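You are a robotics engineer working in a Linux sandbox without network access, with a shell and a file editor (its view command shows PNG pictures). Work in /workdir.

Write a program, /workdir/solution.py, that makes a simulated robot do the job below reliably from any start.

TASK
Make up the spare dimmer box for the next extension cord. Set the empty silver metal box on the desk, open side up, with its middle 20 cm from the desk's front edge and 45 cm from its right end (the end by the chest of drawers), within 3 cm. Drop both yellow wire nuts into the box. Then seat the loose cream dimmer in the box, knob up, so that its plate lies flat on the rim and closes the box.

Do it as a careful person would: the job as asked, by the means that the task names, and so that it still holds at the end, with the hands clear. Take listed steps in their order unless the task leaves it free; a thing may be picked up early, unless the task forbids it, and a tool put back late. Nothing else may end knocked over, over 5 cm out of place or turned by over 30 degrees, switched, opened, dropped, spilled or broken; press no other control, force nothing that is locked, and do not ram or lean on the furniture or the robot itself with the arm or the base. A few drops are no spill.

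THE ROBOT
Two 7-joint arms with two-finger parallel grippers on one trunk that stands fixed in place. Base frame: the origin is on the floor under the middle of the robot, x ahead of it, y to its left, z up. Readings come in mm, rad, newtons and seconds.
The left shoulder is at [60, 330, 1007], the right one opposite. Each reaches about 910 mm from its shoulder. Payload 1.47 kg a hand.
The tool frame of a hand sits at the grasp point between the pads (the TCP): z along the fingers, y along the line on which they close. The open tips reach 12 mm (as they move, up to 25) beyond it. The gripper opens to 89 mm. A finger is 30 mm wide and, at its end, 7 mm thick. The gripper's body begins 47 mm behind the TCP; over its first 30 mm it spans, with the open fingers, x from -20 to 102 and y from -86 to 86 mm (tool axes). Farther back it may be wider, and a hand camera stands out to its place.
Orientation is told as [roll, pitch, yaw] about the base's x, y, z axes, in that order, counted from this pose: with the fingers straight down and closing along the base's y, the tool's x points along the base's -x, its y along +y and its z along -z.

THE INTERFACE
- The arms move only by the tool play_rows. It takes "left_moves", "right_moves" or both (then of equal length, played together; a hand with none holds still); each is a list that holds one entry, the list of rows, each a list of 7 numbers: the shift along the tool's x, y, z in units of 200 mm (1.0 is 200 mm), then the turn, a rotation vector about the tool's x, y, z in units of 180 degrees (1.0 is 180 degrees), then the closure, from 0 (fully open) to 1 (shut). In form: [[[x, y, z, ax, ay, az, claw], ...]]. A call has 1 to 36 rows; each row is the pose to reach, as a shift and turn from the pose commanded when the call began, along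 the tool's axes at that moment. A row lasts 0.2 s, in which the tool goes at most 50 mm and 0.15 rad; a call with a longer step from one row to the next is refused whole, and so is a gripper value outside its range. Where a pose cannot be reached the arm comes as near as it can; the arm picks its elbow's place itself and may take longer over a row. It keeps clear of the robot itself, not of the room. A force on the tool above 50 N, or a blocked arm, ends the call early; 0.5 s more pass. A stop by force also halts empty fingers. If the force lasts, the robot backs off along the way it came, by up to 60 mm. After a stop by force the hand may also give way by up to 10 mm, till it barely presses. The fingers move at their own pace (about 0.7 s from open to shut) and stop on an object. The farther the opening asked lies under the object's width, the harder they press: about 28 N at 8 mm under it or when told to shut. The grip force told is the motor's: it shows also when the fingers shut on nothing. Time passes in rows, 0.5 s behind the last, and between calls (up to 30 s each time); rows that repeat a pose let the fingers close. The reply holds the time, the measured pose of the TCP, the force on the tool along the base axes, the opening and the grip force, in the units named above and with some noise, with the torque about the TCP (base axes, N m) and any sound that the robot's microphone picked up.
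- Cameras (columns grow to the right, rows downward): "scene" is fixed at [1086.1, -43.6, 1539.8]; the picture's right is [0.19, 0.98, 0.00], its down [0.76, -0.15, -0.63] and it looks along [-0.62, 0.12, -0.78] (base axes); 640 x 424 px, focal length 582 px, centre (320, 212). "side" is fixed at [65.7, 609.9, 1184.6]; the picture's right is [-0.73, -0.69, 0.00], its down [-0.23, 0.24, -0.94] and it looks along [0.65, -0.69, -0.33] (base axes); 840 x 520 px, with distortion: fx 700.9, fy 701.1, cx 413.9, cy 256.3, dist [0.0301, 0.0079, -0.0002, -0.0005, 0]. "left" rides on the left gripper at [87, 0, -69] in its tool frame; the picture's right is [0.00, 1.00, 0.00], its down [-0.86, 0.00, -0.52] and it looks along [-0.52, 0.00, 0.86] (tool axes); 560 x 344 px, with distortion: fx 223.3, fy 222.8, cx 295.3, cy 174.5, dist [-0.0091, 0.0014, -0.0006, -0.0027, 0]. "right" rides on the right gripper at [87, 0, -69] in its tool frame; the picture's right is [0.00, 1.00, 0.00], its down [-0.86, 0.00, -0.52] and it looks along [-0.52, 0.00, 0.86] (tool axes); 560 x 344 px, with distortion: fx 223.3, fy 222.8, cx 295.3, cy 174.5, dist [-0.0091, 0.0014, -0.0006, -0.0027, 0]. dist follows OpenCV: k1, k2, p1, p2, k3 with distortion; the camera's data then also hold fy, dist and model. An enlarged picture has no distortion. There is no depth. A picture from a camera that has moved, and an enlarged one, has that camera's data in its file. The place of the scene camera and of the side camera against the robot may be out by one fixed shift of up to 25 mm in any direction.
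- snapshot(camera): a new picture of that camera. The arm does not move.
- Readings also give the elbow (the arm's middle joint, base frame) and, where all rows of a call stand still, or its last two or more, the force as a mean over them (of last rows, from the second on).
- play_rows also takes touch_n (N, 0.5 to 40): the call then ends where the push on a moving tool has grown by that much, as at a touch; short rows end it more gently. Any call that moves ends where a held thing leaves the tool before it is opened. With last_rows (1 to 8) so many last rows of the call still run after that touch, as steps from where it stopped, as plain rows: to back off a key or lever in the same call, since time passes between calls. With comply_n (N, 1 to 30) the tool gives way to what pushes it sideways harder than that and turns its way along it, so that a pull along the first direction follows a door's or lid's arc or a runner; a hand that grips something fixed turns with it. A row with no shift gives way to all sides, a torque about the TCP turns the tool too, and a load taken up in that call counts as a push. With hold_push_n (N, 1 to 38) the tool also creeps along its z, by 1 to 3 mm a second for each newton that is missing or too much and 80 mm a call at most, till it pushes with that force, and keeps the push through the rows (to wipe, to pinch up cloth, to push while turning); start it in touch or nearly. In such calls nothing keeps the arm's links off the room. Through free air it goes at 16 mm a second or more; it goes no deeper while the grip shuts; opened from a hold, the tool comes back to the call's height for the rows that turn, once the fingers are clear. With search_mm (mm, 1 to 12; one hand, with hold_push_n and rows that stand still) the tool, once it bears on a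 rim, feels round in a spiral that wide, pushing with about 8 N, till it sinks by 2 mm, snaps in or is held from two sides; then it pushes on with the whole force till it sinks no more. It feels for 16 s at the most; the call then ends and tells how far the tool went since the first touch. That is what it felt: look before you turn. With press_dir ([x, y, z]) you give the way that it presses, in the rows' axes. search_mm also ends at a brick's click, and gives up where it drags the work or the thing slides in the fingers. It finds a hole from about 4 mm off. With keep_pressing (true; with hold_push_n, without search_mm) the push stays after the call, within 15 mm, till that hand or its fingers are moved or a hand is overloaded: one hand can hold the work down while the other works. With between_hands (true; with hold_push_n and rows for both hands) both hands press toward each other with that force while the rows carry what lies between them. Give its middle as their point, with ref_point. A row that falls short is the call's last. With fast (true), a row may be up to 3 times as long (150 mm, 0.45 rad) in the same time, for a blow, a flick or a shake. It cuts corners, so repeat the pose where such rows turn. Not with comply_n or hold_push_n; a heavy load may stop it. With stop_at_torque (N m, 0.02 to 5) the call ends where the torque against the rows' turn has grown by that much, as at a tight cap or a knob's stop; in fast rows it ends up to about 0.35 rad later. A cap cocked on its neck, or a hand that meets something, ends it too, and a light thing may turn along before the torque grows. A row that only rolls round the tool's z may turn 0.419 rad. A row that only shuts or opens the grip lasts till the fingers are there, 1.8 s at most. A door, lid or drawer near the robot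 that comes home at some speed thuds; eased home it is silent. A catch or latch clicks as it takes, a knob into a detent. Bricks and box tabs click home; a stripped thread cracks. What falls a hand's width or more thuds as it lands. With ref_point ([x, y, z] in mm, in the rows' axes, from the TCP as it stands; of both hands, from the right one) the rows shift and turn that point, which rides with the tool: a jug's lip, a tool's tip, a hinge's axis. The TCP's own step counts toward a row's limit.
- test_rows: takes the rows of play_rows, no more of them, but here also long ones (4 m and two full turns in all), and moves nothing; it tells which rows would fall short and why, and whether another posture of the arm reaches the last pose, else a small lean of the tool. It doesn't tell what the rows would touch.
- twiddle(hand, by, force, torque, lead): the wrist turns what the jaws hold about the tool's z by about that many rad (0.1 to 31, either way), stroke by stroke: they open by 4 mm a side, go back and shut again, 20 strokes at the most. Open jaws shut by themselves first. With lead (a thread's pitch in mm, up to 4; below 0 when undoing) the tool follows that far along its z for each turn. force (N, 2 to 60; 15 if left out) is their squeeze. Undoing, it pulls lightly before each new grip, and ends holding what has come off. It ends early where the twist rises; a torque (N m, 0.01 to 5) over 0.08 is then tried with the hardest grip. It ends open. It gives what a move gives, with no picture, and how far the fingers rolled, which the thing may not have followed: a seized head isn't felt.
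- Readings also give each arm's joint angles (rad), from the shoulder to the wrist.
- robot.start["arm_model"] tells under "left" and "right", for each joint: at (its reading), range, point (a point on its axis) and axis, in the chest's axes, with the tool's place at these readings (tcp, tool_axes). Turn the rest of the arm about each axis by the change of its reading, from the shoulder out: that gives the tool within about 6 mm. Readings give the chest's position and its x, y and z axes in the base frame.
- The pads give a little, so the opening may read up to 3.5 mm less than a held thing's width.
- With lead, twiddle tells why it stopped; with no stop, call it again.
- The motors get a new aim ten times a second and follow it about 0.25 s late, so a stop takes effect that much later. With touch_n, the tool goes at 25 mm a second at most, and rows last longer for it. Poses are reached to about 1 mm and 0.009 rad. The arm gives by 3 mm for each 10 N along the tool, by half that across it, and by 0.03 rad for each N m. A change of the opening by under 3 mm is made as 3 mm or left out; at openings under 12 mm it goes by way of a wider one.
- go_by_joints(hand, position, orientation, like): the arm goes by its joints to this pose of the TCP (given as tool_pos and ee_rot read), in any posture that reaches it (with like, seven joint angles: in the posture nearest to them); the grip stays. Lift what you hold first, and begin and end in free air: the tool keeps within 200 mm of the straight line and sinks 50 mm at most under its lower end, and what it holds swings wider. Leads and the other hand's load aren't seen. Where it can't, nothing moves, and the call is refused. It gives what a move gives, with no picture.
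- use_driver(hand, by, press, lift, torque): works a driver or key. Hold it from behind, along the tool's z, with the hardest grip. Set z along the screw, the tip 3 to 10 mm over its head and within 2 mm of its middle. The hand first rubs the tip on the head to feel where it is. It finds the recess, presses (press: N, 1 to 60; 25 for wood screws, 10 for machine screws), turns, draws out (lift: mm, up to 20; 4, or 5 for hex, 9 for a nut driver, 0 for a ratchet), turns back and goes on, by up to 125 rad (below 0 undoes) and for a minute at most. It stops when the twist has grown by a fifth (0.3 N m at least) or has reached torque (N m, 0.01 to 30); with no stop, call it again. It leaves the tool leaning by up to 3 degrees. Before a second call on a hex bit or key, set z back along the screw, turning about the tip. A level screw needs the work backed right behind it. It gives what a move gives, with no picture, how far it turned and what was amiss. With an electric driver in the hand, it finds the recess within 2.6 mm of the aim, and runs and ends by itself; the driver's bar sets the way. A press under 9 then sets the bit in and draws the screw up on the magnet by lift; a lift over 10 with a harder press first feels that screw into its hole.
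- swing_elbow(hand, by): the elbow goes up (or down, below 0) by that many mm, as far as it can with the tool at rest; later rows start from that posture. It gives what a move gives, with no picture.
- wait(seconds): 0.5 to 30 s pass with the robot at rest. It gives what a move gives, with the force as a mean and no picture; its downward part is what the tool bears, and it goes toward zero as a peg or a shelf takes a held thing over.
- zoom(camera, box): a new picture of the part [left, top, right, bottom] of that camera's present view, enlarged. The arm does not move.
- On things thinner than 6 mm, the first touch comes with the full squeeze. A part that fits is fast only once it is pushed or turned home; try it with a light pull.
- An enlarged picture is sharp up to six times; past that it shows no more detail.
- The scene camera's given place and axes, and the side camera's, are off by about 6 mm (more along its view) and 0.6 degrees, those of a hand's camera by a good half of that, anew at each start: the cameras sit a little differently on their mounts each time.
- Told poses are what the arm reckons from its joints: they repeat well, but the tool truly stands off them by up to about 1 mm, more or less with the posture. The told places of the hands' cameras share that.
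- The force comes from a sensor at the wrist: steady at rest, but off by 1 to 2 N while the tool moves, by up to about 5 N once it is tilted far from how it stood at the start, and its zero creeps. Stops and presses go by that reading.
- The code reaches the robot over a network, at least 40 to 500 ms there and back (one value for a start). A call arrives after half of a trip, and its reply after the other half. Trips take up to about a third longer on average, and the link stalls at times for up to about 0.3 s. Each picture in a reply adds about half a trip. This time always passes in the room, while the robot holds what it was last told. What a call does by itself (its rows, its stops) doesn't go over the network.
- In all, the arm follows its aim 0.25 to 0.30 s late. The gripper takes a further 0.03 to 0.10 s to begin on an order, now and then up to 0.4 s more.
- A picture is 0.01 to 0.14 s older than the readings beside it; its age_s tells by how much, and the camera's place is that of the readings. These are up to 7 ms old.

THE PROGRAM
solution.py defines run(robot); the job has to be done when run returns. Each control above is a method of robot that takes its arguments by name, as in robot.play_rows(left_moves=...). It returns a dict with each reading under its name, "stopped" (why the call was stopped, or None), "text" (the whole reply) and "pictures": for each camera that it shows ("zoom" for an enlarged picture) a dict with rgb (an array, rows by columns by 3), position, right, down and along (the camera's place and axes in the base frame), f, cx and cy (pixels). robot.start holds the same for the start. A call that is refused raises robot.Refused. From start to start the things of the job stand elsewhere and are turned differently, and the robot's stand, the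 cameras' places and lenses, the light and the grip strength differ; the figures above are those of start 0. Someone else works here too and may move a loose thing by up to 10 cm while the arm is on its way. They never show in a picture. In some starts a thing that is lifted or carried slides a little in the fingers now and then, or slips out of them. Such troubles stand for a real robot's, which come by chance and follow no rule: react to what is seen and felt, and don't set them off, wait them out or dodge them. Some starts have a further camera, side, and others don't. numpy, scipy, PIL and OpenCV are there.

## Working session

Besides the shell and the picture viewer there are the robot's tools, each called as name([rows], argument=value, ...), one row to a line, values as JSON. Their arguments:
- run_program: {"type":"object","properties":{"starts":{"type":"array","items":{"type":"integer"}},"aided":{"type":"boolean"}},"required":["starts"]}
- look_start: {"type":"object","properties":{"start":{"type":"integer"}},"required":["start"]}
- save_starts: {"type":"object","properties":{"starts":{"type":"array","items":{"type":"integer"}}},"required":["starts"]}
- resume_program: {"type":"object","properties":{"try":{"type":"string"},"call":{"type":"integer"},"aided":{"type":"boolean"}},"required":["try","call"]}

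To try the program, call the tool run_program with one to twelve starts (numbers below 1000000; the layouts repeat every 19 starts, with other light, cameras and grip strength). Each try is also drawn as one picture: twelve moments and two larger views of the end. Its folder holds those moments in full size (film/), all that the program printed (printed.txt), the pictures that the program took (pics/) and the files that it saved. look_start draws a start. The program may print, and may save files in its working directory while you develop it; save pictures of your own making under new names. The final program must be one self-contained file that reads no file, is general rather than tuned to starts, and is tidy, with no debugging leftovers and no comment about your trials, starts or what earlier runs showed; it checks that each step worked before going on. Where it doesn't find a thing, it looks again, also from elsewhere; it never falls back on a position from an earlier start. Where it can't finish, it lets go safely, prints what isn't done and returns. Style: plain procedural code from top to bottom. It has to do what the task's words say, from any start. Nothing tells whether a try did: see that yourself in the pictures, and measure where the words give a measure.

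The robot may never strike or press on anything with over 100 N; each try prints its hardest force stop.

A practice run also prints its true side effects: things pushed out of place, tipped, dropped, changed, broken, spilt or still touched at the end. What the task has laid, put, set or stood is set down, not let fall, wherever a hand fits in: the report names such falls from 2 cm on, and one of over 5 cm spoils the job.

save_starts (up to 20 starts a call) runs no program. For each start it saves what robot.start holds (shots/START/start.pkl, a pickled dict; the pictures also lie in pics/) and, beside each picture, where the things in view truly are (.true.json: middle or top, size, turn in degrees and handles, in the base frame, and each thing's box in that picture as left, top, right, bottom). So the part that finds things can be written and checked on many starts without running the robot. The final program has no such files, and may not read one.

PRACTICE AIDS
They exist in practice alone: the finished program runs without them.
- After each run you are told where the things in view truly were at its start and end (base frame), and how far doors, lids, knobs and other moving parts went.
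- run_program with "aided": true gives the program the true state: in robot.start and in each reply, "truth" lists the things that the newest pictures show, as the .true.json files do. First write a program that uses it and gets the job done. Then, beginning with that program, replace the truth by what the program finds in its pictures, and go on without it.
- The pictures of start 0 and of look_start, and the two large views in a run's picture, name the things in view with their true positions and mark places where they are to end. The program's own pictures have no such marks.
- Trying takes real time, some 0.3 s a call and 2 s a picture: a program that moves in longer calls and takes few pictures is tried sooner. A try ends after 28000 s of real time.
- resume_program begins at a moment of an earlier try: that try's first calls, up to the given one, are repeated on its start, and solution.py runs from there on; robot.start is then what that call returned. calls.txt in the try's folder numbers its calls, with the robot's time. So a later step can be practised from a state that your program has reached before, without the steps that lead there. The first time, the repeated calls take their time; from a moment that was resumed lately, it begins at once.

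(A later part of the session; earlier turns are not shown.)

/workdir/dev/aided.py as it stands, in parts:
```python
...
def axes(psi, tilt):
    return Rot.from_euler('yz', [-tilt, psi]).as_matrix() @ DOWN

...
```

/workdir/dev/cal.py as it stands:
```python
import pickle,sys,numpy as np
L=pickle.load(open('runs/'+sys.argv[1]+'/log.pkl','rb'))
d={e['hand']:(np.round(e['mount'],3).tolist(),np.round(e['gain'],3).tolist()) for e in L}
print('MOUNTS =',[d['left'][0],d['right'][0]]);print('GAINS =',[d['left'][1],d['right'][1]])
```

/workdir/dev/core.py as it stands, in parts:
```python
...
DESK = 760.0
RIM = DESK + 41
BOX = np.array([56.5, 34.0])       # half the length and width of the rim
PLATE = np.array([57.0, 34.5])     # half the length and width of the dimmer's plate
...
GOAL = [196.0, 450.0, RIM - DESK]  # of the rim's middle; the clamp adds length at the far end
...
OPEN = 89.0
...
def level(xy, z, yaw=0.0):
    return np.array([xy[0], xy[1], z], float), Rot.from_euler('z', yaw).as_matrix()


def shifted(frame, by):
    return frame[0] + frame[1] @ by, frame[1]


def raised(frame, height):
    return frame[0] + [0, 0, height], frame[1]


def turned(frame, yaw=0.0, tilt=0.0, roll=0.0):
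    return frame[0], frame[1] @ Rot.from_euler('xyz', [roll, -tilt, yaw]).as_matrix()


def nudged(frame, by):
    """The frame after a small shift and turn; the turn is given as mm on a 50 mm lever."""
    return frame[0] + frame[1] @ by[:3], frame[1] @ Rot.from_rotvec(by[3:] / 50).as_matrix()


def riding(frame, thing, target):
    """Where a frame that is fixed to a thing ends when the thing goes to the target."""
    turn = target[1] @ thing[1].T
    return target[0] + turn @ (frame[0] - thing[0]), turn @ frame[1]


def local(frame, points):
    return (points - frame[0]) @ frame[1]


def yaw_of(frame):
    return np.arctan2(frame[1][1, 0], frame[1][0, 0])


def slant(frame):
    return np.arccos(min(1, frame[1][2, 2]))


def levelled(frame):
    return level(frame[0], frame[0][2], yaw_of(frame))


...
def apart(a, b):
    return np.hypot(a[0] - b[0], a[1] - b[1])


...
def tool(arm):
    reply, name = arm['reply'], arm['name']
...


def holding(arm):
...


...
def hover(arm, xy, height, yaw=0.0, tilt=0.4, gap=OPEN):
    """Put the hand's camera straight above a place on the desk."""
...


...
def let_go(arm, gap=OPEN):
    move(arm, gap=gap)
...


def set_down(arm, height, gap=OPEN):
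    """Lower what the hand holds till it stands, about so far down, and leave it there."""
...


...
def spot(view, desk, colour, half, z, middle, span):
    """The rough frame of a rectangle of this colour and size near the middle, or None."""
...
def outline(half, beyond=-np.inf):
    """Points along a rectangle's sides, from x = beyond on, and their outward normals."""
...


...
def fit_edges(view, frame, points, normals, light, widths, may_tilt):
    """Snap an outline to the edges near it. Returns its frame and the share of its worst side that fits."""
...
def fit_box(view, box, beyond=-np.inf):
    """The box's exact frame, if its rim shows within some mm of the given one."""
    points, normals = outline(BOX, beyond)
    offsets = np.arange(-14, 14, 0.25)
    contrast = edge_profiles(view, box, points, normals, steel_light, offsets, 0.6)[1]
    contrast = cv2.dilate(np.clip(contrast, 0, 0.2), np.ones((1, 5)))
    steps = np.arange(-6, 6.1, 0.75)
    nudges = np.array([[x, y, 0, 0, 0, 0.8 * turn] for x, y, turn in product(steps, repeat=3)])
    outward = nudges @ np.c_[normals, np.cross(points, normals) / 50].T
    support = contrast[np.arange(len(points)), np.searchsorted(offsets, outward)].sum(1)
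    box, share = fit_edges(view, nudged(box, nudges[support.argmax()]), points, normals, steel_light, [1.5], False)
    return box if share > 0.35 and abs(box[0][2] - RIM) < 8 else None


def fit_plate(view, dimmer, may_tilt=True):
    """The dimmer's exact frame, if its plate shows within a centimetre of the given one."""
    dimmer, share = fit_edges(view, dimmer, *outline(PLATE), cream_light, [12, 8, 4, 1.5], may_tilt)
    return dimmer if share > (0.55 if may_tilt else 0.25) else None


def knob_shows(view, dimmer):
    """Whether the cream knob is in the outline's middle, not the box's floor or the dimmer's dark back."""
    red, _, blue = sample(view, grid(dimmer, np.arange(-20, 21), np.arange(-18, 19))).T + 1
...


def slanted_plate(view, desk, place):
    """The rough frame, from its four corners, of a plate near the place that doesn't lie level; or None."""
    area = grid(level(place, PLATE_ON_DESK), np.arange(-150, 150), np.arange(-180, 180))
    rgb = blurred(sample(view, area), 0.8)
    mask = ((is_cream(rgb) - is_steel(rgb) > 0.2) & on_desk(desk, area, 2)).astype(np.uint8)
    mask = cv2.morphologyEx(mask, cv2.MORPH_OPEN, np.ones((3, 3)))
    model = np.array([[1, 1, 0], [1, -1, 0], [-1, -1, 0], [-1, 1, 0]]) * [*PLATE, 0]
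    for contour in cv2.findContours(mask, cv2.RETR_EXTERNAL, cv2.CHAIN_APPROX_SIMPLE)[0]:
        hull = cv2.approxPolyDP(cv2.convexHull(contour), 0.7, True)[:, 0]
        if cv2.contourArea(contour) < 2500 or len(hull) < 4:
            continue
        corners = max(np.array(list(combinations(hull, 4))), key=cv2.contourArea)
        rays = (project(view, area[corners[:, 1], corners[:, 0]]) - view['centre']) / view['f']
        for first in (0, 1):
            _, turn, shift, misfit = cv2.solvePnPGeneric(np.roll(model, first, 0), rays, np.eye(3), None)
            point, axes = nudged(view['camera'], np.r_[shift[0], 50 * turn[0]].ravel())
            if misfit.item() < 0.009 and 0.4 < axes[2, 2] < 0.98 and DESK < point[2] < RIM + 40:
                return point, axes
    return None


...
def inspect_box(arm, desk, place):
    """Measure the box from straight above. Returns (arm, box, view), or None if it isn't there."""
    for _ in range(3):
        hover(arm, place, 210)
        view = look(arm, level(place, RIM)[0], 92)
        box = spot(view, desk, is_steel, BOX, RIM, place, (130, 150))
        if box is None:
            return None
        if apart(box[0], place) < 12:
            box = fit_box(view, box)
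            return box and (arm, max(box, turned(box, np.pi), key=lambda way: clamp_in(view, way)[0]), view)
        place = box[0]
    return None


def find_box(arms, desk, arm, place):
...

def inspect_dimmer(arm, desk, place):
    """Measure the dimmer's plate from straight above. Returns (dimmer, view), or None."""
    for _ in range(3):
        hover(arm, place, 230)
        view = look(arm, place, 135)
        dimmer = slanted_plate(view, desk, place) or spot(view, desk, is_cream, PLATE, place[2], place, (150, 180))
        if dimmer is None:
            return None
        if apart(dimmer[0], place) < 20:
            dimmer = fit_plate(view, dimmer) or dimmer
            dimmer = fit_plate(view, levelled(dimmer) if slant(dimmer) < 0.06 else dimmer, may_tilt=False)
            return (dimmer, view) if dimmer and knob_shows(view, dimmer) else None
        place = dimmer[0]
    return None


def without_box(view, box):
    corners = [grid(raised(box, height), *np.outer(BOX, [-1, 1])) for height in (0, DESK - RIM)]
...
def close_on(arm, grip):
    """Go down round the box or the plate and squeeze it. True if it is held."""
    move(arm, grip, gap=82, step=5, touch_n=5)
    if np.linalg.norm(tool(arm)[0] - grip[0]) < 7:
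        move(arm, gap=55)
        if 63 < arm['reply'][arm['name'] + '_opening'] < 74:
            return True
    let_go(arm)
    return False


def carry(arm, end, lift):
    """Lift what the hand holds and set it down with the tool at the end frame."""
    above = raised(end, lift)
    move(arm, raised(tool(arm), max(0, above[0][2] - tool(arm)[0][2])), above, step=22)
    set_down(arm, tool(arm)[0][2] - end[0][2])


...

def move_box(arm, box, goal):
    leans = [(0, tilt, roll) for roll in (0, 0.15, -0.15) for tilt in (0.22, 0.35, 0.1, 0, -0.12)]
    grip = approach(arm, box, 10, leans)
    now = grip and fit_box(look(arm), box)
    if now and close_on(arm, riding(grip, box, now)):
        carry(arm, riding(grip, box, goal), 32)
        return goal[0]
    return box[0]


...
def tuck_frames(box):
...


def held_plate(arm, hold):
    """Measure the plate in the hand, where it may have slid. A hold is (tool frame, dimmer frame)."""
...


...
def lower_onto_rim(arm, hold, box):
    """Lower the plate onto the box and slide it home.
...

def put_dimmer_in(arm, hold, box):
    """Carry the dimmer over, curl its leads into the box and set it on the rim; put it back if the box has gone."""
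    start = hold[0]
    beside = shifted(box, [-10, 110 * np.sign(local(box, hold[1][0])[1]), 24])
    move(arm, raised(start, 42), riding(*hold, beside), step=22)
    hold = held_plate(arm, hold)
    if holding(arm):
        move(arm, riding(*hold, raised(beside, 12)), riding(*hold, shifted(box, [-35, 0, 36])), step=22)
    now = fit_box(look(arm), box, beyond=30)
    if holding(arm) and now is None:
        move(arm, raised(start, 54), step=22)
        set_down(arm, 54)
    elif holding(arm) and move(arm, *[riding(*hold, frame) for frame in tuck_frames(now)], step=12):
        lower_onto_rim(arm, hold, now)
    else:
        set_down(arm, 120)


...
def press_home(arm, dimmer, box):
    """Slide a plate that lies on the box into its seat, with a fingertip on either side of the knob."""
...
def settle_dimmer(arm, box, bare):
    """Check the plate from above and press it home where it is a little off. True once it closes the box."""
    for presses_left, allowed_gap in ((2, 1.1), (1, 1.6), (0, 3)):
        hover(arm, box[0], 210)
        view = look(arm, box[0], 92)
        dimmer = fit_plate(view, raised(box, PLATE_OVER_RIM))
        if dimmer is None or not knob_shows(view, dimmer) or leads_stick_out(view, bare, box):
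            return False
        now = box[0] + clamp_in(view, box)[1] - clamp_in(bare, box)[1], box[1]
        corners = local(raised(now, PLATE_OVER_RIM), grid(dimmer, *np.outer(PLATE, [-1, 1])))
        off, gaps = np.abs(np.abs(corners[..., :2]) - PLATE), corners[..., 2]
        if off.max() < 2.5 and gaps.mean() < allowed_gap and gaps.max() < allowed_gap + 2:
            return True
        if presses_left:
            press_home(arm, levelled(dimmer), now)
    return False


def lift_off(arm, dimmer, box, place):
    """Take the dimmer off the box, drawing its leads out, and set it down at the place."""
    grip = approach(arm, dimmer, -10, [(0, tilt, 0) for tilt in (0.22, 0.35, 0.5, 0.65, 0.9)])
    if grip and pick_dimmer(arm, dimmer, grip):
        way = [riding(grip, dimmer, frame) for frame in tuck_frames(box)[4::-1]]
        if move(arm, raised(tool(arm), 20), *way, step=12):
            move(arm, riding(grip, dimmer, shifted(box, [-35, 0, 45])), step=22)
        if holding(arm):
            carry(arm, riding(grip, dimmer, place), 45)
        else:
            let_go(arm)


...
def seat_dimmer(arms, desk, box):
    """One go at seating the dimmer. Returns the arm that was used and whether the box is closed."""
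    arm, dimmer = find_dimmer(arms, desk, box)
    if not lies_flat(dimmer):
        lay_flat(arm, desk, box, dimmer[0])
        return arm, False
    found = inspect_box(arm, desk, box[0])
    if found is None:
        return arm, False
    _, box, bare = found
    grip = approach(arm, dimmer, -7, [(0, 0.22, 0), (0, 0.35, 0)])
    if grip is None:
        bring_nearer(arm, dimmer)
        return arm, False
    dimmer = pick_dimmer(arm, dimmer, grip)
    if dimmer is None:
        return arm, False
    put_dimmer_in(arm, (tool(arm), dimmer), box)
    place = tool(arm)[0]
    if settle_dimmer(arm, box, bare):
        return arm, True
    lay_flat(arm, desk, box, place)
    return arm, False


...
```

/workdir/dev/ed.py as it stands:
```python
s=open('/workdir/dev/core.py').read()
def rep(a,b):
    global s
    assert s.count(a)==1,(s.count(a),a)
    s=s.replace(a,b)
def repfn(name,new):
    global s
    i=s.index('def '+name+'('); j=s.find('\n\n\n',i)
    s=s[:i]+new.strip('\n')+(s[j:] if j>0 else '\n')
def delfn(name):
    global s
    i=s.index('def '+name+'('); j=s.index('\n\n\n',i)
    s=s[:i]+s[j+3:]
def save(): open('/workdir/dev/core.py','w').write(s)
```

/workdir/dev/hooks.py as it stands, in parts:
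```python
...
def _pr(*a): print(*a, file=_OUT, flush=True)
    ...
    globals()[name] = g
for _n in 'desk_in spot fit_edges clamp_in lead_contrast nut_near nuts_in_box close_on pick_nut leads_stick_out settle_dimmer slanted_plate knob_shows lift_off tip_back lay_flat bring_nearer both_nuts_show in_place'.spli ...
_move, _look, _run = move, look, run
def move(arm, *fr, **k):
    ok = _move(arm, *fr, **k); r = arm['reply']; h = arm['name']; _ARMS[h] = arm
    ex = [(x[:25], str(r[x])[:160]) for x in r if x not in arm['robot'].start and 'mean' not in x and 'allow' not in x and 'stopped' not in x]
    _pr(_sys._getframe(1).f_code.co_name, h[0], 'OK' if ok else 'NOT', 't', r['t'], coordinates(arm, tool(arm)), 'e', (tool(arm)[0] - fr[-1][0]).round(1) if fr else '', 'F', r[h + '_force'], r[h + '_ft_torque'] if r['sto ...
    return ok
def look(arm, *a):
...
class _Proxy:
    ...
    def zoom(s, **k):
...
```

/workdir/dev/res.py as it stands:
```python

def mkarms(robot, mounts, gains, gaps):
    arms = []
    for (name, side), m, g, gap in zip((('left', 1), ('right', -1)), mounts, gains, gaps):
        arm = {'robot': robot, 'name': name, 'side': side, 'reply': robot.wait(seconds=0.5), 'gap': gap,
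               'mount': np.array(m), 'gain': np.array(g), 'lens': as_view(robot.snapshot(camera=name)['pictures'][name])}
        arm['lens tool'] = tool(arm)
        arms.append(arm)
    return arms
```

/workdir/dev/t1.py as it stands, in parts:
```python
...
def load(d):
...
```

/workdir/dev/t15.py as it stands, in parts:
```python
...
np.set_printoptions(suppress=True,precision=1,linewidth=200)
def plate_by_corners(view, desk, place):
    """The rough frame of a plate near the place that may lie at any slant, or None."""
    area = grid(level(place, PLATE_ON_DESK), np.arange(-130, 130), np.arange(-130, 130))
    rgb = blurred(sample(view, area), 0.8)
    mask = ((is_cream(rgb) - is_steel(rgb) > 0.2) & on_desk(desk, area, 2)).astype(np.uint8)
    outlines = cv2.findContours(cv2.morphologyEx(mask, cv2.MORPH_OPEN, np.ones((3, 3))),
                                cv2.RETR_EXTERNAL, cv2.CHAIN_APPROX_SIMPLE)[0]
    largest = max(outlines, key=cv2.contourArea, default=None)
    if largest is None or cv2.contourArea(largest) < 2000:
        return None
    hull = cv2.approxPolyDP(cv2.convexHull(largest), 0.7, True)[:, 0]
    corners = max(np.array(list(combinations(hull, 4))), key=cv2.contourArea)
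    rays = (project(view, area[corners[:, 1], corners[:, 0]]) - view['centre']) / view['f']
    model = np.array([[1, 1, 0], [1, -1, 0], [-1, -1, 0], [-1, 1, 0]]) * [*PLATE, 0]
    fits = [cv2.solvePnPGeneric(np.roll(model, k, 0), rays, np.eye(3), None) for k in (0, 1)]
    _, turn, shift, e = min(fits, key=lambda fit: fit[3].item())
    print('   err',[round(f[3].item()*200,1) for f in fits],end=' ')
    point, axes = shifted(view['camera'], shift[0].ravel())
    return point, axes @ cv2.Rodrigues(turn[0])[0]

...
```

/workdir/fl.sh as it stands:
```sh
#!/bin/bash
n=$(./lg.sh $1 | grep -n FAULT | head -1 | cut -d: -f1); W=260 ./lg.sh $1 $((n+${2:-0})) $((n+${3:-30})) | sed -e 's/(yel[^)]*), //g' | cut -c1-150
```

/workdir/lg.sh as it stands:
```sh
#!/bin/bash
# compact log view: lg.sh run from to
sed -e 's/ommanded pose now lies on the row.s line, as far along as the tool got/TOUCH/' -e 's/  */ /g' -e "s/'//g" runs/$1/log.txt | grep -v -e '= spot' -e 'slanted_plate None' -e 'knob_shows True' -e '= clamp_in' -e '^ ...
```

```bash
cd /workdir/dev && python - <<'E'
from ed import *
import ed
rep('''    box, share = fit_edges(view, nudged(box, nudges[support.argmax()]), points, normals, steel_light, [1.5], False)
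    return box if share > 0.35 and abs(box[0][2] - RIM) < 8 else None
''','''    exact, share = fit_edges(view, nudged(box, nudges[support.argmax()]), points, normals, steel_light, [1.5], False)
    return exact if share > 0.35 and abs(exact[0][2] - box[0][2]) < 8 else None


def fit_askew_box(view, box):
    """The exact frame of a box that stands askew on something small, or None."""
    fits = [fit_edges(view, turned(raised(box, 10), 0, *lean), *outline(BOX), steel_light, [9, 5, 2.5, 1.5], True)
            for lean in product((0, 0.28, -0.28), repeat=2)]
    box, share = max(fits, key=lambda fit: fit[1])
    return levelled(box, within=0.06) if share > 0.55 and -5 < box[0][2] - RIM < 24 else None
''')
repfn('levelled','''
def levelled(frame, within):
    """The frame made level, if it slants by no more than this."""
    return level(frame[0], frame[0][2], yaw_of(frame)) if slant(frame) <= within else frame
''')
rep("press_home(arm, levelled(dimmer), now)","press_home(arm, levelled(dimmer, within=np.pi), now)")
repfn('fit_plate','''
def fit_plate(view, dimmer, may_tilt=True):
    """The dimmer's exact frame, if its plate shows within a centimetre of the given one."""
    fits = [fit_edges(view, dimmer, *outline(PLATE), cream_light, widths, may_tilt)
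            for widths in ([12, 8, 4, 1.5], [3, 1.5])]
    dimmer, share = max(fits, key=lambda fit: fit[1])
    return dimmer if share > (0.55 if may_tilt else 0.25) else None
''')
rep('''def slanted_plate(view, desk, place):
    """The rough frame, from its four corners, of a plate near the place that doesn't lie level; or None."""''','''def plate_by_corners(view, desk, place):
    """The rough frame of a plate near the place, at any slant, if its four corners show."""''')
rep("0.4 < axes[2, 2] < 0.98 and","axes[2, 2] > 0.4 and")
repfn('inspect_dimmer','''
def inspect_dimmer(arm, desk, place):
    """Measure the dimmer's plate from straight above. Returns (dimmer, view), or None."""
    for _ in range(3):
        hover(arm, place, 230)
        view = look(arm, place, 135)
        flat = spot(view, desk, is_cream, PLATE, place[2], place, (150, 180))
        rough = plate_by_corners(view, desk, place) or flat
        if rough is None:
            return None
        if apart(rough[0], place) < 20:
            dimmer = fit_plate(view, rough) or fit_plate(view, flat or rough) or rough
            dimmer = fit_plate(view, levelled(dimmer, within=0.06), may_tilt=False)
            return (dimmer, view) if dimmer and knob_shows(view, dimmer) else None
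        place = rough[0]
    return None
''')
rep("            box = fit_box(view, box)\n","            box = fit_box(view, box) or fit_askew_box(view, box)\n")
rep('''        carry(arm, riding(grip, box, goal), 32)
        return goal[0]
''','''        carry(arm, riding(grip, box, goal), 32)
        return tool(arm)[0]
''')
rep('''def move_box(arm, box, goal):
''','''def move_box(arm, box, goal):
    """One go at carrying the box to its place. Returns where to look for it next."""
''')
rep("if 63 < arm['reply'][arm['name'] + '_opening'] < 74:","if 63 < arm['reply'][arm['name'] + '_opening'] < 70.7:")
rep('''def carry(arm, end, lift):''','''def bring(arm, *frames, step=22.0):
    """Move with a thing in the hand. True if it got there."""
    return move(arm, *frames, step=step) and holding(arm)


def carry(arm, end, lift):''')
rep("    move(arm, raised(tool(arm), max(0, above[0][2] - tool(arm)[0][2])), above, step=22)","    bring(arm, raised(tool(arm), max(0, above[0][2] - tool(arm)[0][2])), above)")
repfn('put_dimmer_in','''
def carry_over(arm, hold, box):
    """Bring the dimmer over the box from its near end. Returns where the box is now, or None on a mishap."""
    side = np.clip(local(box, hold[1][0])[1], -80, 80)
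    stops = [-118, side, 24], [-118, 0, 24], [-96, 0, 36], [-35, 0, 36]
    way = [raised(hold[0], 42)] + [riding(*hold, shifted(box, stop)) for stop in stops]
    if not bring(arm, *way):
        return None
    now = fit_box(look(arm), box, beyond=30)
    if now is None:
        bring(arm, *way[::-1])
    return now


def put_dimmer_in(arm, hold, box):
    """Curl the leads into the box and set the plate on its rim. True if it got that far."""
    box = carry_over(arm, hold, box)
    if box and bring(arm, riding(*hold, raised(box, 36))):
        hold = held_plate(arm, hold)
        above, *tuck = [riding(*hold, frame) for frame in tuck_frames(box)]
        if bring(arm, above, step=12) and bring(arm, *tuck, step=12):
            lower_onto_rim(arm, hold, box)
            return True
    set_down(arm, 120)
    return False
''')
rep('''        if move(arm, raised(tool(arm), 20), *way, step=12):
            move(arm, riding(grip, dimmer, shifted(box, [-35, 0, 45])), step=22)
        if holding(arm):
            carry(arm, riding(grip, dimmer, place), 45)
        else:
            let_go(arm)
''','''        if bring(arm, raised(tool(arm), 20), *way, riding(grip, dimmer, shifted(box, [-35, 0, 45])), step=12):
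            carry(arm, riding(grip, dimmer, place), 45)
        else:
            set_down(arm, 120)
''')
rep('''    put_dimmer_in(arm, (tool(arm), dimmer), box)
    place = tool(arm)[0]
    if settle_dimmer(arm, box, bare):
''','''    on_rim = put_dimmer_in(arm, (tool(arm), dimmer), box)
    place = tool(arm)[0]
    if on_rim and settle_dimmer(arm, box, bare):
''')
save()
E
sed -i 's/slanted_plate/plate_by_corners/' hooks.py; cd ..; sed -i "s/-e 'slanted_plate None'/-e 'plate_by_corners'/" lg.sh
grep -h "^close_on" runs/01[3-9]_*/log.txt | sed -e 's/.* o //' | awk '$1<80{print $1}' | sort -n | uniq -c | tr '\n' ' '; echo; grep -n "" runs/018_start11/calls.txt | sed -n '1,3p' | cut -c1-150; awk '/228\.2/' runs/018_start11/calls.txt | cut -c1-100; ./fl.sh 018_start1 0 3;  python dev/cal.py 018_start11; python dev/cal.py 018_start1; grep -h desk_in runs/018_start1{,1}/log.txt
```

```text
      1 67.8       1 67.9      29 68.0      11 68.1       1 68.4       5 68.6      17 68.7      28 68.8      46 68.9       4 69.2       1 69.3       1 71.2       9 71.5       2 72.0 
1:1 1.9 s play_rows
2:2 2.2 s zoom
3:3 5.6 s play_rows
133 228.2 s play_rows
82 FAULT (-19, -72, 36)
83 let_go r OK t 131.8 [582.9 -87.9 841.6 -0.01 -0.22 -0.01] e F [-0.1, 0.5, -0.7] o 88.8 
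84 let_go r OK t 133.4 [583.4 -88. 896.8 -0.01 -0.22 -0.01] e [ 0.5 -0.1 0.2] F [-0.4, 0.4, -0.5] o 88.8 
85  LOOK 26 settle_dimmer [(gal, [613, -18, 780], 0, 0), (cre, [606, -109, 783], 5, 54)]
MOUNTS = [[0.35, 0.929, 4.659, -0.046, -0.405, -0.042], [3.721, 3.27, 0.741, 0.268, 0.18, -0.225]]
GAINS = [[1.068, 1.0, 0.973], [1.048, 1.0, 0.97]]
MOUNTS = [[-1.761, 2.175, 6.822, 0.121, 0.119, 0.598], [-0.788, 1.138, -1.573, -0.005, 0.04, -0.127]]
GAINS = [[1.048, 1.0, 0.956], [1.082, 1.0, 0.949]]
  = desk_in <[ 407.1 -466.   760. ] [ 0.   0.  -0.5]>
  = desk_in <[ 462. -416.  760.] [0. 0. 0.]>
```

```bash
cd /workdir && awk '/ 133\.4 /' runs/018_start1/calls.txt; cat > dev/mkres.py <<'E'
import pickle,sys,re,numpy as np
# usage: mkres.py body.py RUN... ; picks the run by the nearest true box place
T={}
for r in sys.argv[2:]:
    L=pickle.load(open('runs/'+r+'/log.pkl','rb'))
    d={e['hand']:(np.round(e['mount'],3).tolist(),np.round(e['gain'],3).tolist()) for e in L}
    m=re.search(r'desk_in <\[([^\]]*)\] \[([^\]]*)\]',open('runs/'+r+'/log.txt').read())
    f=[e['pic']['f'] for e in L if e['tag']=='calibrate' and e['hand']=='right'][0]
    T[round(float(f),2)]=([d['left'][0],d['right'][0]],[d['left'][1],d['right'][1]],[float(x) for x in m[1].split()],float(m[2].split()[2]))
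src=open('dev/core.py').read()+open('dev/hooks.py').read()+open('dev/res.py').read()+f'''
_T={T}
def _setup(robot,gaps=(OPEN,OPEN)):
    f=robot.zoom(camera='right',box=[0,0,560,344])['pictures']['zoom']['f']
    M,G,p,a=_T[min(_T,key=lambda k:abs(k-f))]
    return mkarms(robot,M,G,gaps), level(p,DESK,np.radians(a))
'''+open(sys.argv[1]).read()
open('solution.py','w').write(src); print(list(T))
E
cat > dev/r1.py <<'E'
def _run(robot):
    arms,desk=_setup(robot); arm=arms[1]; _pr('FAULT')
    for _ in range(4):
        arm,box,view=find_box(arms,desk,arm,shifted(desk,GOAL)[0])
        arm,ok=seat_dimmer(arms,desk,box)
        if ok: print('ok'); break
E
python dev/mkres.py dev/r1.py 018_start11 018_start1
```

```text
78 133.4 s play_rows
[218.3]
```

resume_program(try="018_start11", call=133, aided=true)

```text
start 11: the program ran to its end; ended at 458 s after 137 calls; force stops 0; side effects: none; picture: runs/020_start11/film.png
truly, at the start (base frame, mm): galvanized metal box middle [619.0, 401.0, 780.0], turned -90.0 degrees; desk front strip top [600.0, 450.0, 760.0], turned -90.0 degrees; yellow wire nut middle [644.0, 202.0, 769.0], turned 49.0 degrees; yellow wire nut middle [700.0, -231.0, 769.0], turned 54.0 degrees; cream dimmer middle [515.0, -204.0, 773.0], turned 111.0 degrees; first plate screw middle [500.0, -165.0, 786.0], turned to -0.0 degrees (shut 1080.0, open 0.0); cream dimmer knob middle [515.0, -204.0, 794.0], turned to 0.0 degrees (shut 0.0, open 300.0); second plate screw middle [530.0, -243.0, 786.0], turned to -0.0 degrees (shut 1080.0, open 0.0); spare dimmer lead middle [531.0, -276.0, 762.0]; spare dimmer lead middle [551.0, -268.0, 762.0]; near clamp screw middle [608.0, 342.0, 787.0], turned to -0.0 degrees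 (shut 720.0, open 0.0); clamp strap middle [619.0, 342.0, 785.0], slid to 0.1 (shut 2.0, open 0.0); far clamp screw middle [631.0, 342.0, 787.0], turned to -0.0 degrees (shut 720.0, open 0.0); short screwdriver middle [790.0, -168.0, 769.0], turned -82.0 degrees
truly, at the end (base frame, mm): galvanized metal box middle [669.0, 39.0, 780.0], turned 0.0 degrees; desk front strip top [600.0, 450.0, 760.0], turned -90.0 degrees; yellow wire nut middle [702.0, 49.0, 772.0], turned 13.0 degrees; yellow wire nut middle [693.0, 30.0, 772.0], turned 33.0 degrees; cream dimmer middle [568.0, -23.0, 773.0], turned -20.0 degrees; second plate screw middle [529.0, -9.0, 786.0], turned to -0.0 degrees (shut 1080.0, open 0.0); cream dimmer knob middle [568.0, -23.0, 794.0], turned to 0.0 degrees (shut 0.0, open 300.0); spare dimmer lead middle [497.0, -9.0, 767.0]; spare dimmer lead middle [504.0, 12.0, 768.0]; first plate screw middle [607.0, -37.0, 786.0], turned to -0.0 degrees (shut 1080.0, open 0.0); near clamp screw middle [729.0, 27.0, 787.0], turned to 0.0 degrees (shut 720.0, open 0.0); clamp strap middle [729.0, 38.0, 785.0], slid to 0.1 (shut 2.0, open 0.0); far clamp screw middle [729.0, 50.0, 787.0], turned to 0.0 degrees (shut 720.0, open 0.0); short screwdriver middle [790.0, -168.0, 769.0], turned -82.0 degrees; string light bundle middle [846.0, 38.0, 782.0], turned -78.0 degrees; string light wire middle [898.0, -55.0, 766.0]
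truly, parts that move: first plate screw turns from 1080 (shut) to 0 (open) degrees: -0 at the start, -0 to -0 on the way, -0 at the end; cream dimmer knob turns from 0 (shut) to 300 (open) degrees: 0 at the start, 0 to 0 on the way, 0 at the end; second plate screw turns from 1080 (shut) to 0 (open) degrees: -0 at the start, -0 to -0 on the way, -0 at the end; near clamp screw turns from 720 (shut) to 0 (open) degrees: -0 at the start, -0 to -0 on the way, 0 at the end; clamp strap slides from 2 (shut) to 0 (open) mm: 0.1 at the start, 0.1 to 0.1 on the way, 0.1 at the end; far clamp screw turns from 720 (shut) to 0 (open) degrees: -0 at the start, -0 to -0 on the way, 0 at the end; wire stripper handle turns from 0 (shut) to 18 (open) degrees: 0 at the start, 0 to 0 on the way, 0 at the end
```

```bash
cd /workdir && ./fl.sh 020_start11 0 400 | grep -e tip_back -e 'bring' -e 'LOOK.*pick' -e carry_over -e settle | cut -c1-140 | head -40; python - <<'E'
s=open('/workdir/dev/mkres.py').read()
s=s.replace("f=[e['pic']['f'] for e in L if e['tag']=='calibrate' and e['hand']=='right'][0]","f=[t['centre'][0]+t['centre'][1]/1000 for e in L for t in e['truth'] if t['name']=='desk front strip'][0]")
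s=s.replace("f=robot.zoom(camera='right',box=[0,0,560,344])['pictures']['zoom']['f']","f=[t['centre'][0]+t['centre'][1]/1000 for t in robot.snapshot(camera='scene')['truth'] if t['name']=='desk front strip'][0]")
open('/workdir/dev/mkres.py','w').write(s)
E
python dev/mkres.py dev/r1.py 018_start11 018_start1
```

```text
19 tip_back r OK t 249.8 [ 506.9 -231.1 867. 0.69 -0.23 -0.17] e [ 0.2 -0. 0.6] F [1.1, -0.3, 0.5] o 23.7 
20 tip_back r OK t 253.4 [ 520.3 -201.5 828.3 0.69 -0.23 -0.17] e [-0.3 -0.3 -0.4] F [1.0, -0.3, 0.6] o 23.7 
21 tip_back r OK t 254.9 [ 520.2 -201.4 828. 0.69 -0.23 -0.17] e F [1.0, -0.1, 0.6] o 5.2 
22 tip_back r OK t 258.1 [ 624.9 -157.1 830.4 0.91 -0.18 -0.24] e [-0.1 0.6 -0.2] F [1.0, 0.0, -0.5] o 5.2 
23 tip_back r NOT t 260.1 [ 625.7 -158. 820.9 0.91 -0.18 -0.23] e [ 0.7 -0.3 4.3] F [1.0, 0.0, 0.3] [0.02, 0.1, 0.1] o 5.2 TOUCH 
24 tip_back r OK t 261.5 [ 625.6 -158. 820.8 0.91 -0.18 -0.23] e F [0.8, -0.1, 0.5] o 31.8 
25 tip_back r OK t 264.3 [ 605.3 -210.6 863. 0.91 -0.18 -0.23] e [-0.1 -0.5 0. ] F [1.2, 0.2, 0.3] o 31.8 
26  = tip_back None
49  LOOK 14 pick_dimmer [(gal, [668, 36, 780], 0, 0), (cre, [631, -141, 773], -4, 0)]
55 bring r OK t 298.0 [625.7 41.3 844.7 0. -0.22 0. ] e [-0.3 -0. 0.1] F [0.4, 0.2, -0.7] o 68.8 
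56  LOOK 15 carry_over [(gal, [668, 36, 780], 0, 0), (cre, [625, 41, 826], 0, 0)]
58 bring r OK t 299.8 [657. 41.4 843. 0. -0.22 0. ] e [-4.3 0. -0.8] F [0.9, 0.3, -0.9] o 68.8 [(right hand out of reach, , row 2 (row 2: jo
62 bring r OK t 302.9 [670.5 35.7 938.1 -0.01 -1.2 -0. ] e [ 0.2 -0.7 0.4] F [2.0, 0.9, -0.6] o 68.8 
63 bring r OK t 309.6 [660.9 36.7 829. -0. -0.24 0. ] e [0.4 0.3 0.5] F [-0.1, 0.1, -0.3] o 68.8 
77  LOOK 19 settle_dimmer [(gal, [669, 35, 780], 0, 0), (cre, [661, 35, 794], 0, 1)]
81  = settle_dimmer False
88  LOOK 21 pick_dimmer [(gal, [669, 35, 780], 0, 0), (cre, [661, 35, 794], 0, 1)]
94 bring r OK t 347.7 [625. 41.4 857.8 0. -0.22 -0. ] e [-0. 0.2 1.2] F [0.6, 0.1, -0.5] o 69.2 
95 bring r OK t 350.5 [ 629.5 -118.8 837.3 -0. -0.21 -0. ] e [-0.6 -0. -0.5] F [0.7, 0.3, -0.7] o 69.2 
121  LOOK 29 pick_dimmer [(gal, [669, 39, 780], 0, 0), (cre, [629, -119, 773], 0, 0)]
127 bring r OK t 387.5 [627.5 45.4 844.8 -0. -0.22 -0.01] e [-0.1 -0.2 -0.2] F [0.1, 0.1, -0.9] o 68.8 
128  LOOK 30 carry_over [(gal, [669, 39, 780], 0, 0), (cre, [627, 45, 826], 0, 0)]
130 bring r NOT t 389.2 [650.7 44. 844.1 -0. -0.22 -0.02] e [-12.5 -0.9 -0.4] F [0.4, 0.2, -0.7] o 68.8 [(right hand out of reach, , row 2 (
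142  LOOK 32 pick_dimmer [(gal, [669, 39, 780], 0, 0), (cre, [650, 44, 803], 0, 11)]
148 bring r OK t 413.7 [624.6 45.2 855.4 0.01 -0.5 -0.02] e [ 0.5 0. -0.2] F [0.8, 0.7, -0.3] o 68.8 
149 bring r OK t 416.5 [ 626.6 -114.7 837.4 -0.01 -0.5 -0. ] e [-0.3 0.3 0.6] F [0.6, 0.9, -0.3] o 68.8 
175  LOOK 40 pick_dimmer [(gal, [669, 39, 780], 0, 0), (cre, [629, -115, 773], 0, 0)]
181 bring r NOT t 450.9 [544.8 17.4 832.5 -0. -0.22 -0.01] e [-82.2 -28. -12.3] F [0.5, 0.1, 0.5] [-0.01, 0.07, -0.01] o 54.8 e held thing lTraceback (most recent call last):
  File "/workdir/dev/mkres.py", line 8, in <module>
    f=[t['centre'][0]+t['centre'][1]/1000 for e in L for t in e['truth'] if t['name']=='desk front strip'][0]
       ~^^^^^^^^^^
KeyError: 'centre'
```

```bash
cd /workdir && sed -i "s/t\['centre'\]\[0\]+t\['centre'\]\[1\]/t['top'][0]+t['top'][1]/g" dev/mkres.py; grep -h "out of reach" runs/020_start11/log.txt | cut -c100-400; echo; grep -H "out of reach" runs/01[3-9]_*/log.txt | sed -e 's/  */ /g' | grep -v hover | cut -c6-330 | sed -e 's/ F \[[^]]*\]//' | head -12; grep -H "out of reach" runs/01[3-9]_*/log.txt | sed -e 's/  */ /g' | grep -c hover; python - <<'E'
import pickle,numpy as np
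s=pickle.load(open('shots/0/start.pkl','rb'))
m=s['arm_model']['right']
print(m if not isinstance(m,dict) else {k:(v if k!='joints' else [(j['range'],j['point'],j['axis']) for j in v]) for k,v in m.items()})
E
ls dev
```

```text
]  o 68.8  [('right hand out of reach, ', 'row 2 (row 2: joint 1 at its end (1 is at the shoulder); short by 5.0 mm and 0.0 rad)')]
.3]  o 88.8  [('right hand out of reach, ', 'row 2 (row 2: joint 1 at its end (1 is at the shoulder); short by 4.0 mm and 0.017 rad)')]
-0.7]  o 68.8  [('right hand out of reach, ', 'row 2 (row 2: joint 1 at its end (1 is at the shoulder); short by 12.0 mm and 0.0 rad)')]
 0.0]  o 88.8  [('right hand out of reach, ', 'row 2 (row 2: joint 1 at its end (1 is at the shoulder); short by 8.0 mm and 0.0 rad)')]
3, 0.4]  o 88.8  [('right hand out of reach, ', 'row 3 (row 3: joint 1 at its end (1 is at the shoulder); short by 20.0 mm and 0.122 rad)')]
0, 0.3]  o 88.8  [('right hand out of reach, ', 'row 1 (row 1: joint 1 at its end (1 is at the shoulder); short by 17.0 mm and 0.0 rad)')]

014_start8/log.txt:drop_nut l NOT t 107.1 [641.4 -57.6 845.8 0. -0.26 -0.01] e [-4.9 9.3 -0.2] o 8.8 [('left hand out of reach, a', 'row 15 (row 15: joint 1 at its end (1 is at the shoulder); short by 11.0 mm and 0.0 rad)')]
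014_start8/log.txt:drop_nut l NOT t 108.3 [641.3 -57.8 845.8 0. -0.25 -0.01] e [-18.9 9.5 -4.6] o 8.8 [('left hand out of reach, a', 'row 1 (row 1: joint 1 at its end (1 is at the shoulder); short by 22.0 mm and 0.0 rad)')]
014_start8/log.txt:drop_nut l NOT t 109.3 [641.8 -56.9 844.7 0. -0.25 -0.01] e [-31.2 10.4 44.7] o 8.8 [('left hand out of reach, a', 'row 1 (row 1: joint 1 at its end (1 is at the shoulder); short by 3.0 mm and 0.0 rad)')]
014_start8/log.txt:drop_nut l NOT t 111.3 [642.6 -57.5 844.8 0. -0.25 -0.01] e [-17.6 9.8 -5.6] o 19.5 [('left hand out of reach, a', 'row 1 (row 1: joint 1 at its end (1 is at the shoulder); short by 10.0 mm and 0.0 rad)')]
0
{'at': [1.46852, -0.44157, -0.85765, 2.00905, -0.33283, 1.4385, -2.43491], 'range': [[-3.05433, 3.05433], [-2.02458, 2.05949], [-3.05433, 3.05433], [-0.05236, 3.15905], [-3.05433, 3.05433], [-1.65806, 3.10669], [-3.05433, 3.05433]], 'point': [[60.0, -330.0, 0.0], [60.0, -330.0, 0.0], [47.2, -454.6, 264.9], [89.9, -427.7, 279.6], [372.0, -220.5, 307.5], [372.0, -220.5, 307.5], [429.9, -171.1, 210.6]], 'axis': [[0.0, 0.0, 1.0], [-0.9948, 0.1022, 0.0], [-0.0437, -0.4251, 0.9041], [-0.5809, 0.747, 0.3232], [0.7545, 0.6432, -0.1305], [-0.6488, 0.7609, -0.0008], [0.0016, 0.0003, -1.0]], 'slides': [False, False, False, False, False, False, False], 'tcp': [430.2, -171.1, 60.8], 'tool_axes': [[-1.0, 0.0006, -0.0016], [0.0006, 1.0, 0.0003], [0.0016, 0.0003, -1.0]]}
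aided.py
cal.py
cal1.py
cal2.py
cal3.py
cams.py
col.py
core.py
core_v1.py
core_v2.py
ed.py
ev.py
f1.py
fin.py
hist.py
hooks.py
kin.py
layouts.py
lib.py
mk.sh
mkres.py
mounts.pkl
odd.pkl
odd.py
r1.py
res.py
t1.py
t10.py
t11.py
t12.py
t13.py
t14.py
t15.py
t16.py
t17.py
t18.py
t19.py
t2.py
t3.py
t4.py
t5.py
t6.py
t7.py
t8.py
t9.py
view.py
vis.py
x1.py
```

```bash
cd /workdir && python - <<'E'
s=open('dev/hooks.py').read()
s=s.replace("ex or '')\n","ex or '', 'Q', np.round(r[h + '_joint angles'], 1).tolist(), 'E', [int(x) for x in r[h + '_elbow']])\n")
open('dev/hooks.py','w').write(s)
E
cat dev/core.py dev/hooks.py > solution.py
```

```text
(no output)
```

run_program(starts=[8,14,15,7], aided=true)

```text
start 8: the program ran to its end; ended at 187 s after 113 calls; force stops 0; side effects: none; picture: runs/021_start8/film.png
truly, at the start (base frame, mm): galvanized metal box middle [655.0, 365.0, 780.0], turned -90.0 degrees; desk front strip top [600.0, 350.0, 760.0], turned -90.0 degrees; yellow wire nut middle [493.0, 258.0, 769.0], turned 133.0 degrees; yellow wire nut middle [470.0, -170.0, 769.0], turned 26.0 degrees; cream dimmer middle [669.0, -278.0, 773.0], turned -4.0 degrees; spare dimmer lead middle [597.0, -263.0, 762.0]; spare dimmer lead middle [596.0, -284.0, 762.0]; cream dimmer knob middle [669.0, -278.0, 794.0], turned to 0.0 degrees (shut 0.0, open 300.0); clamp strap middle [655.0, 306.0, 785.0], slid to 0.1 (shut 2.0, open 0.0)
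truly, at the end (base frame, mm): galvanized metal box middle [666.0, -66.0, 780.0], turned 1.0 degrees; desk front strip top [600.0, 350.0, 760.0], turned -90.0 degrees; yellow wire nut middle [691.0, -55.0, 772.0], turned 131.0 degrees; yellow wire nut middle [692.0, -74.0, 772.0], turned 24.0 degrees; cream dimmer middle [658.0, -66.0, 793.0], turned 1.0 degrees; second plate screw middle [617.0, -67.0, 806.0], turned to 0.0 degrees (shut 1080.0, open 0.0); cream dimmer knob middle [658.0, -66.0, 814.0], turned to 0.0 degrees (shut 0.0, open 300.0); spare dimmer lead middle [622.0, -86.0, 776.0]
truly, parts that move: cream dimmer knob turns from 0 (shut) to 300 (open) degrees: 0 at the start, 0 to 0 on the way, 0 at the end; clamp strap slides from 2 (shut) to 0 (open) mm: 0.1 at the start, 0.1 to 0.1 on the way, 0.1 at the end; second plate screw turns from 1080 (shut) to 0 (open) degrees: -0 at the start, -0 to -0 on the way, 0 at the end; first plate screw turns from 1080 (shut) to 0 (open) degrees: -0 at the start, -0 to -0 on the way, -0 at the end; wire stripper handle turns from 0 (shut) to 18 (open) degrees: 0 at the start, 0 to 0 on the way, 0 at the end; near clamp screw turns from 720 (shut) to 0 (open) degrees: -0 at the start, -0 to -0 on the way, 0 at the end; far clamp screw turns from 720 (shut) to 0 (open) degrees: -0 at the start, -0 to -0 on the way, 0 at the end; near clamp screw turns from 720 (shut) to 0 (open) degrees: -0 at the start, -0 to -0 on the way, -0 at the end
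Done: the box is in its place, with both wire nuts in it and the dimmer seated.

start 14: the program ran to its end; ended at 184 s after 108 calls; force stops 0; side effects: none; picture: runs/021_start14/film.png
truly, at the start (base frame, mm): galvanized metal box middle [682.0, 276.0, 780.0], turned -90.0 degrees; desk front strip top [650.0, 450.0, 760.0], turned -90.0 degrees; yellow wire nut middle [517.0, 4.0, 769.0], turned -110.0 degrees; yellow wire nut middle [561.0, -48.0, 769.0], turned 101.0 degrees; cream dimmer middle [623.0, -227.0, 773.0], turned 87.0 degrees; cream dimmer knob middle [623.0, -227.0, 794.0], turned to 0.0 degrees (shut 0.0, open 300.0); spare dimmer lead middle [609.0, -299.0, 762.0]; spare dimmer lead middle [630.0, -300.0, 762.0]; clamp strap middle [682.0, 217.0, 785.0], slid to 0.1 (shut 2.0, open 0.0)
truly, at the end (base frame, mm): galvanized metal box middle [718.0, 34.0, 780.0], turned 1.0 degrees; desk front strip top [650.0, 450.0, 760.0], turned -90.0 degrees; yellow wire nut middle [742.0, 45.0, 772.0], turned -111.0 degrees; yellow wire nut middle [745.0, 24.0, 772.0], turned 102.0 degrees; cream dimmer middle [711.0, 34.0, 793.0], turned 0.0 degrees; second plate screw middle [669.0, 33.0, 806.0], turned to 0.0 degrees (shut 1080.0, open 0.0); cream dimmer knob middle [711.0, 34.0, 814.0], turned to 0.0 degrees (shut 0.0, open 300.0); spare dimmer lead middle [664.0, 37.0, 774.0]; spare dimmer lead middle [674.0, 34.0, 774.0]
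truly, parts that move: cream dimmer knob turns from 0 (shut) to 300 (open) degrees: 0 at the start, 0 to 0 on the way, 0 at the end; clamp strap slides from 2 (shut) to 0 (open) mm: 0.1 at the start, 0.1 to 0.1 on the way, 0.1 at the end; first plate screw turns from 1080 (shut) to 0 (open) degrees: -0 at the start, -0 to -0 on the way, -0 at the end; second plate screw turns from 1080 (shut) to 0 (open) degrees: -0 at the start, -0 to -0 on the way, 0 at the end; near clamp screw turns from 720 (shut) to 0 (open) degrees: -0 at the start, -0 to -0 on the way, 0 at the end; far clamp screw turns from 720 (shut) to 0 (open) degrees: -0 at the start, -0 to -0 on the way, 0 at the end
Done: the box is in its place, with both wire nuts in it and the dimmer seated.

start 15: the program ran to its end; ended at 143 s after 91 calls; force stops 0; side effects: none; picture: runs/021_start15/film.png
truly, at the start (base frame, mm): galvanized metal box middle [560.0, 126.0, 780.0], turned -90.0 degrees; desk front strip top [550.0, 350.0, 760.0], turned -90.0 degrees; yellow wire nut middle [672.0, 145.0, 769.0], turned -64.0 degrees; yellow wire nut middle [479.0, -195.0, 769.0], turned 135.0 degrees; cream dimmer middle [590.0, -359.0, 773.0], turned -39.0 degrees; near clamp screw middle [549.0, 67.0, 787.0], turned to -0.0 degrees (shut 720.0, open 0.0); clamp strap middle [560.0, 67.0, 785.0], slid to 0.1 (shut 2.0, open 0.0); far clamp screw middle [572.0, 67.0, 787.0], turned to -0.0 degrees (shut 720.0, open 0.0); spare dimmer lead middle [540.0, -305.0, 762.0]; spare dimmer lead middle [527.0, -322.0, 762.0]; cream dimmer knob middle [590.0, -359.0, 794.0], turned to 0.0 degrees (shut 0.0, open 300.0)
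truly, at the end (base frame, mm): galvanized metal box middle [613.0, -69.0, 780.0], turned 0.0 degrees; desk front strip top [550.0, 350.0, 760.0], turned -90.0 degrees; yellow wire nut middle [637.0, -58.0, 772.0], turned -72.0 degrees; yellow wire nut middle [639.0, -78.0, 772.0], turned 135.0 degrees; cream dimmer middle [606.0, -69.0, 793.0], turned 0.0 degrees; second plate screw middle [565.0, -68.0, 806.0], turned to -0.0 degrees (shut 1080.0, open 0.0); cream dimmer knob middle [606.0, -69.0, 814.0], turned to 0.0 degrees (shut 0.0, open 300.0); spare dimmer lead middle [576.0, -88.0, 772.0]; first plate screw middle [648.0, -69.0, 806.0], turned to 0.0 degrees (shut 1080.0, open 0.0); spare dimmer lead middle [576.0, -49.0, 772.0]
truly, parts that move: near clamp screw turns from 720 (shut) to 0 (open) degrees: -0 at the start, -0 to -0 on the way, 0 at the end; clamp strap slides from 2 (shut) to 0 (open) mm: 0.1 at the start, 0.1 to 0.1 on the way, 0.1 at the end; far clamp screw turns from 720 (shut) to 0 (open) degrees: -0 at the start, -0 to -0 on the way, 0 at the end; cream dimmer knob turns from 0 (shut) to 300 (open) degrees: 0 at the start, 0 to 0 on the way, 0 at the end; first plate screw turns from 1080 (shut) to 0 (open) degrees: -0 at the start, -0 to -0 on the way, 0 at the end; second plate screw turns from 1080 (shut) to 0 (open) degrees: -0 at the start, -0 to -0 on the way, -0 at the end; near clamp screw turns from 720 (shut) to 0 (open) degrees: -0 at the start, -0 to -0 on the way, -0 at the end; near clamp screw turns from 720 (shut) to 0 (open) degrees: 0 at the start, 0 to 0 on the way, 0 at the end
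Done: the box is in its place, with both wire nuts in it and the dimmer seated.

start 7: the program ran to its end; ended at 162 s after 94 calls; force stops 0; side effects: none; picture: runs/021_start7/film.png
truly, at the start (base frame, mm): galvanized metal box middle [715.0, 261.0, 780.0], turned -90.0 degrees; desk front strip top [600.0, 400.0, 760.0], turned -90.0 degrees; yellow wire nut middle [615.0, 271.0, 769.0], turned -170.0 degrees; yellow wire nut middle [473.0, -132.0, 769.0], turned -106.0 degrees; cream dimmer middle [563.0, -267.0, 773.0], turned 180.0 degrees; cream dimmer knob middle [563.0, -267.0, 794.0], turned to 0.0 degrees (shut 0.0, open 300.0); spare dimmer lead middle [636.0, -257.0, 762.0]; spare dimmer lead middle [636.0, -278.0, 762.0]
truly, at the end (base frame, mm): galvanized metal box middle [664.0, -15.0, 780.0], turned 0.0 degrees; desk front strip top [600.0, 400.0, 760.0], turned -90.0 degrees; yellow wire nut middle [629.0, -17.0, 772.0], turned -168.0 degrees; yellow wire nut middle [688.0, -24.0, 772.0], turned -106.0 degrees; cream dimmer middle [656.0, -15.0, 793.0], turned 0.0 degrees; second plate screw middle [615.0, -15.0, 806.0], turned to 0.0 degrees (shut 1080.0, open 0.0)
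truly, parts that move: cream dimmer knob turns from 0 (shut) to 300 (open) degrees: 0 at the start, 0 to 0 on the way, 0 at the end; second plate screw turns from 1080 (shut) to 0 (open) degrees: -0 at the start, -0 to -0 on the way, 0 at the end; first plate screw turns from 1080 (shut) to 0 (open) degrees: -0 at the start, -0 to -0 on the way, -0 at the end; near clamp screw turns from 720 (shut) to 0 (open) degrees: -0 at the start, -0 to -0 on the way, 0 at the end; clamp strap slides from 2 (shut) to 0 (open) mm: 0.1 at the start, 0.1 to 0.1 on the way, 0.1 at the end; far clamp screw turns from 720 (shut) to 0 (open) degrees: -0 at the start, -0 to -0 on the way, 0 at the end; wire stripper handle turns from 0 (shut) to 18 (open) degrees: 0 at the start, 0 to 0 on the way, 0 at the end
Done: the box is in its place, with both wire nuts in it and the dimmer seated.
```

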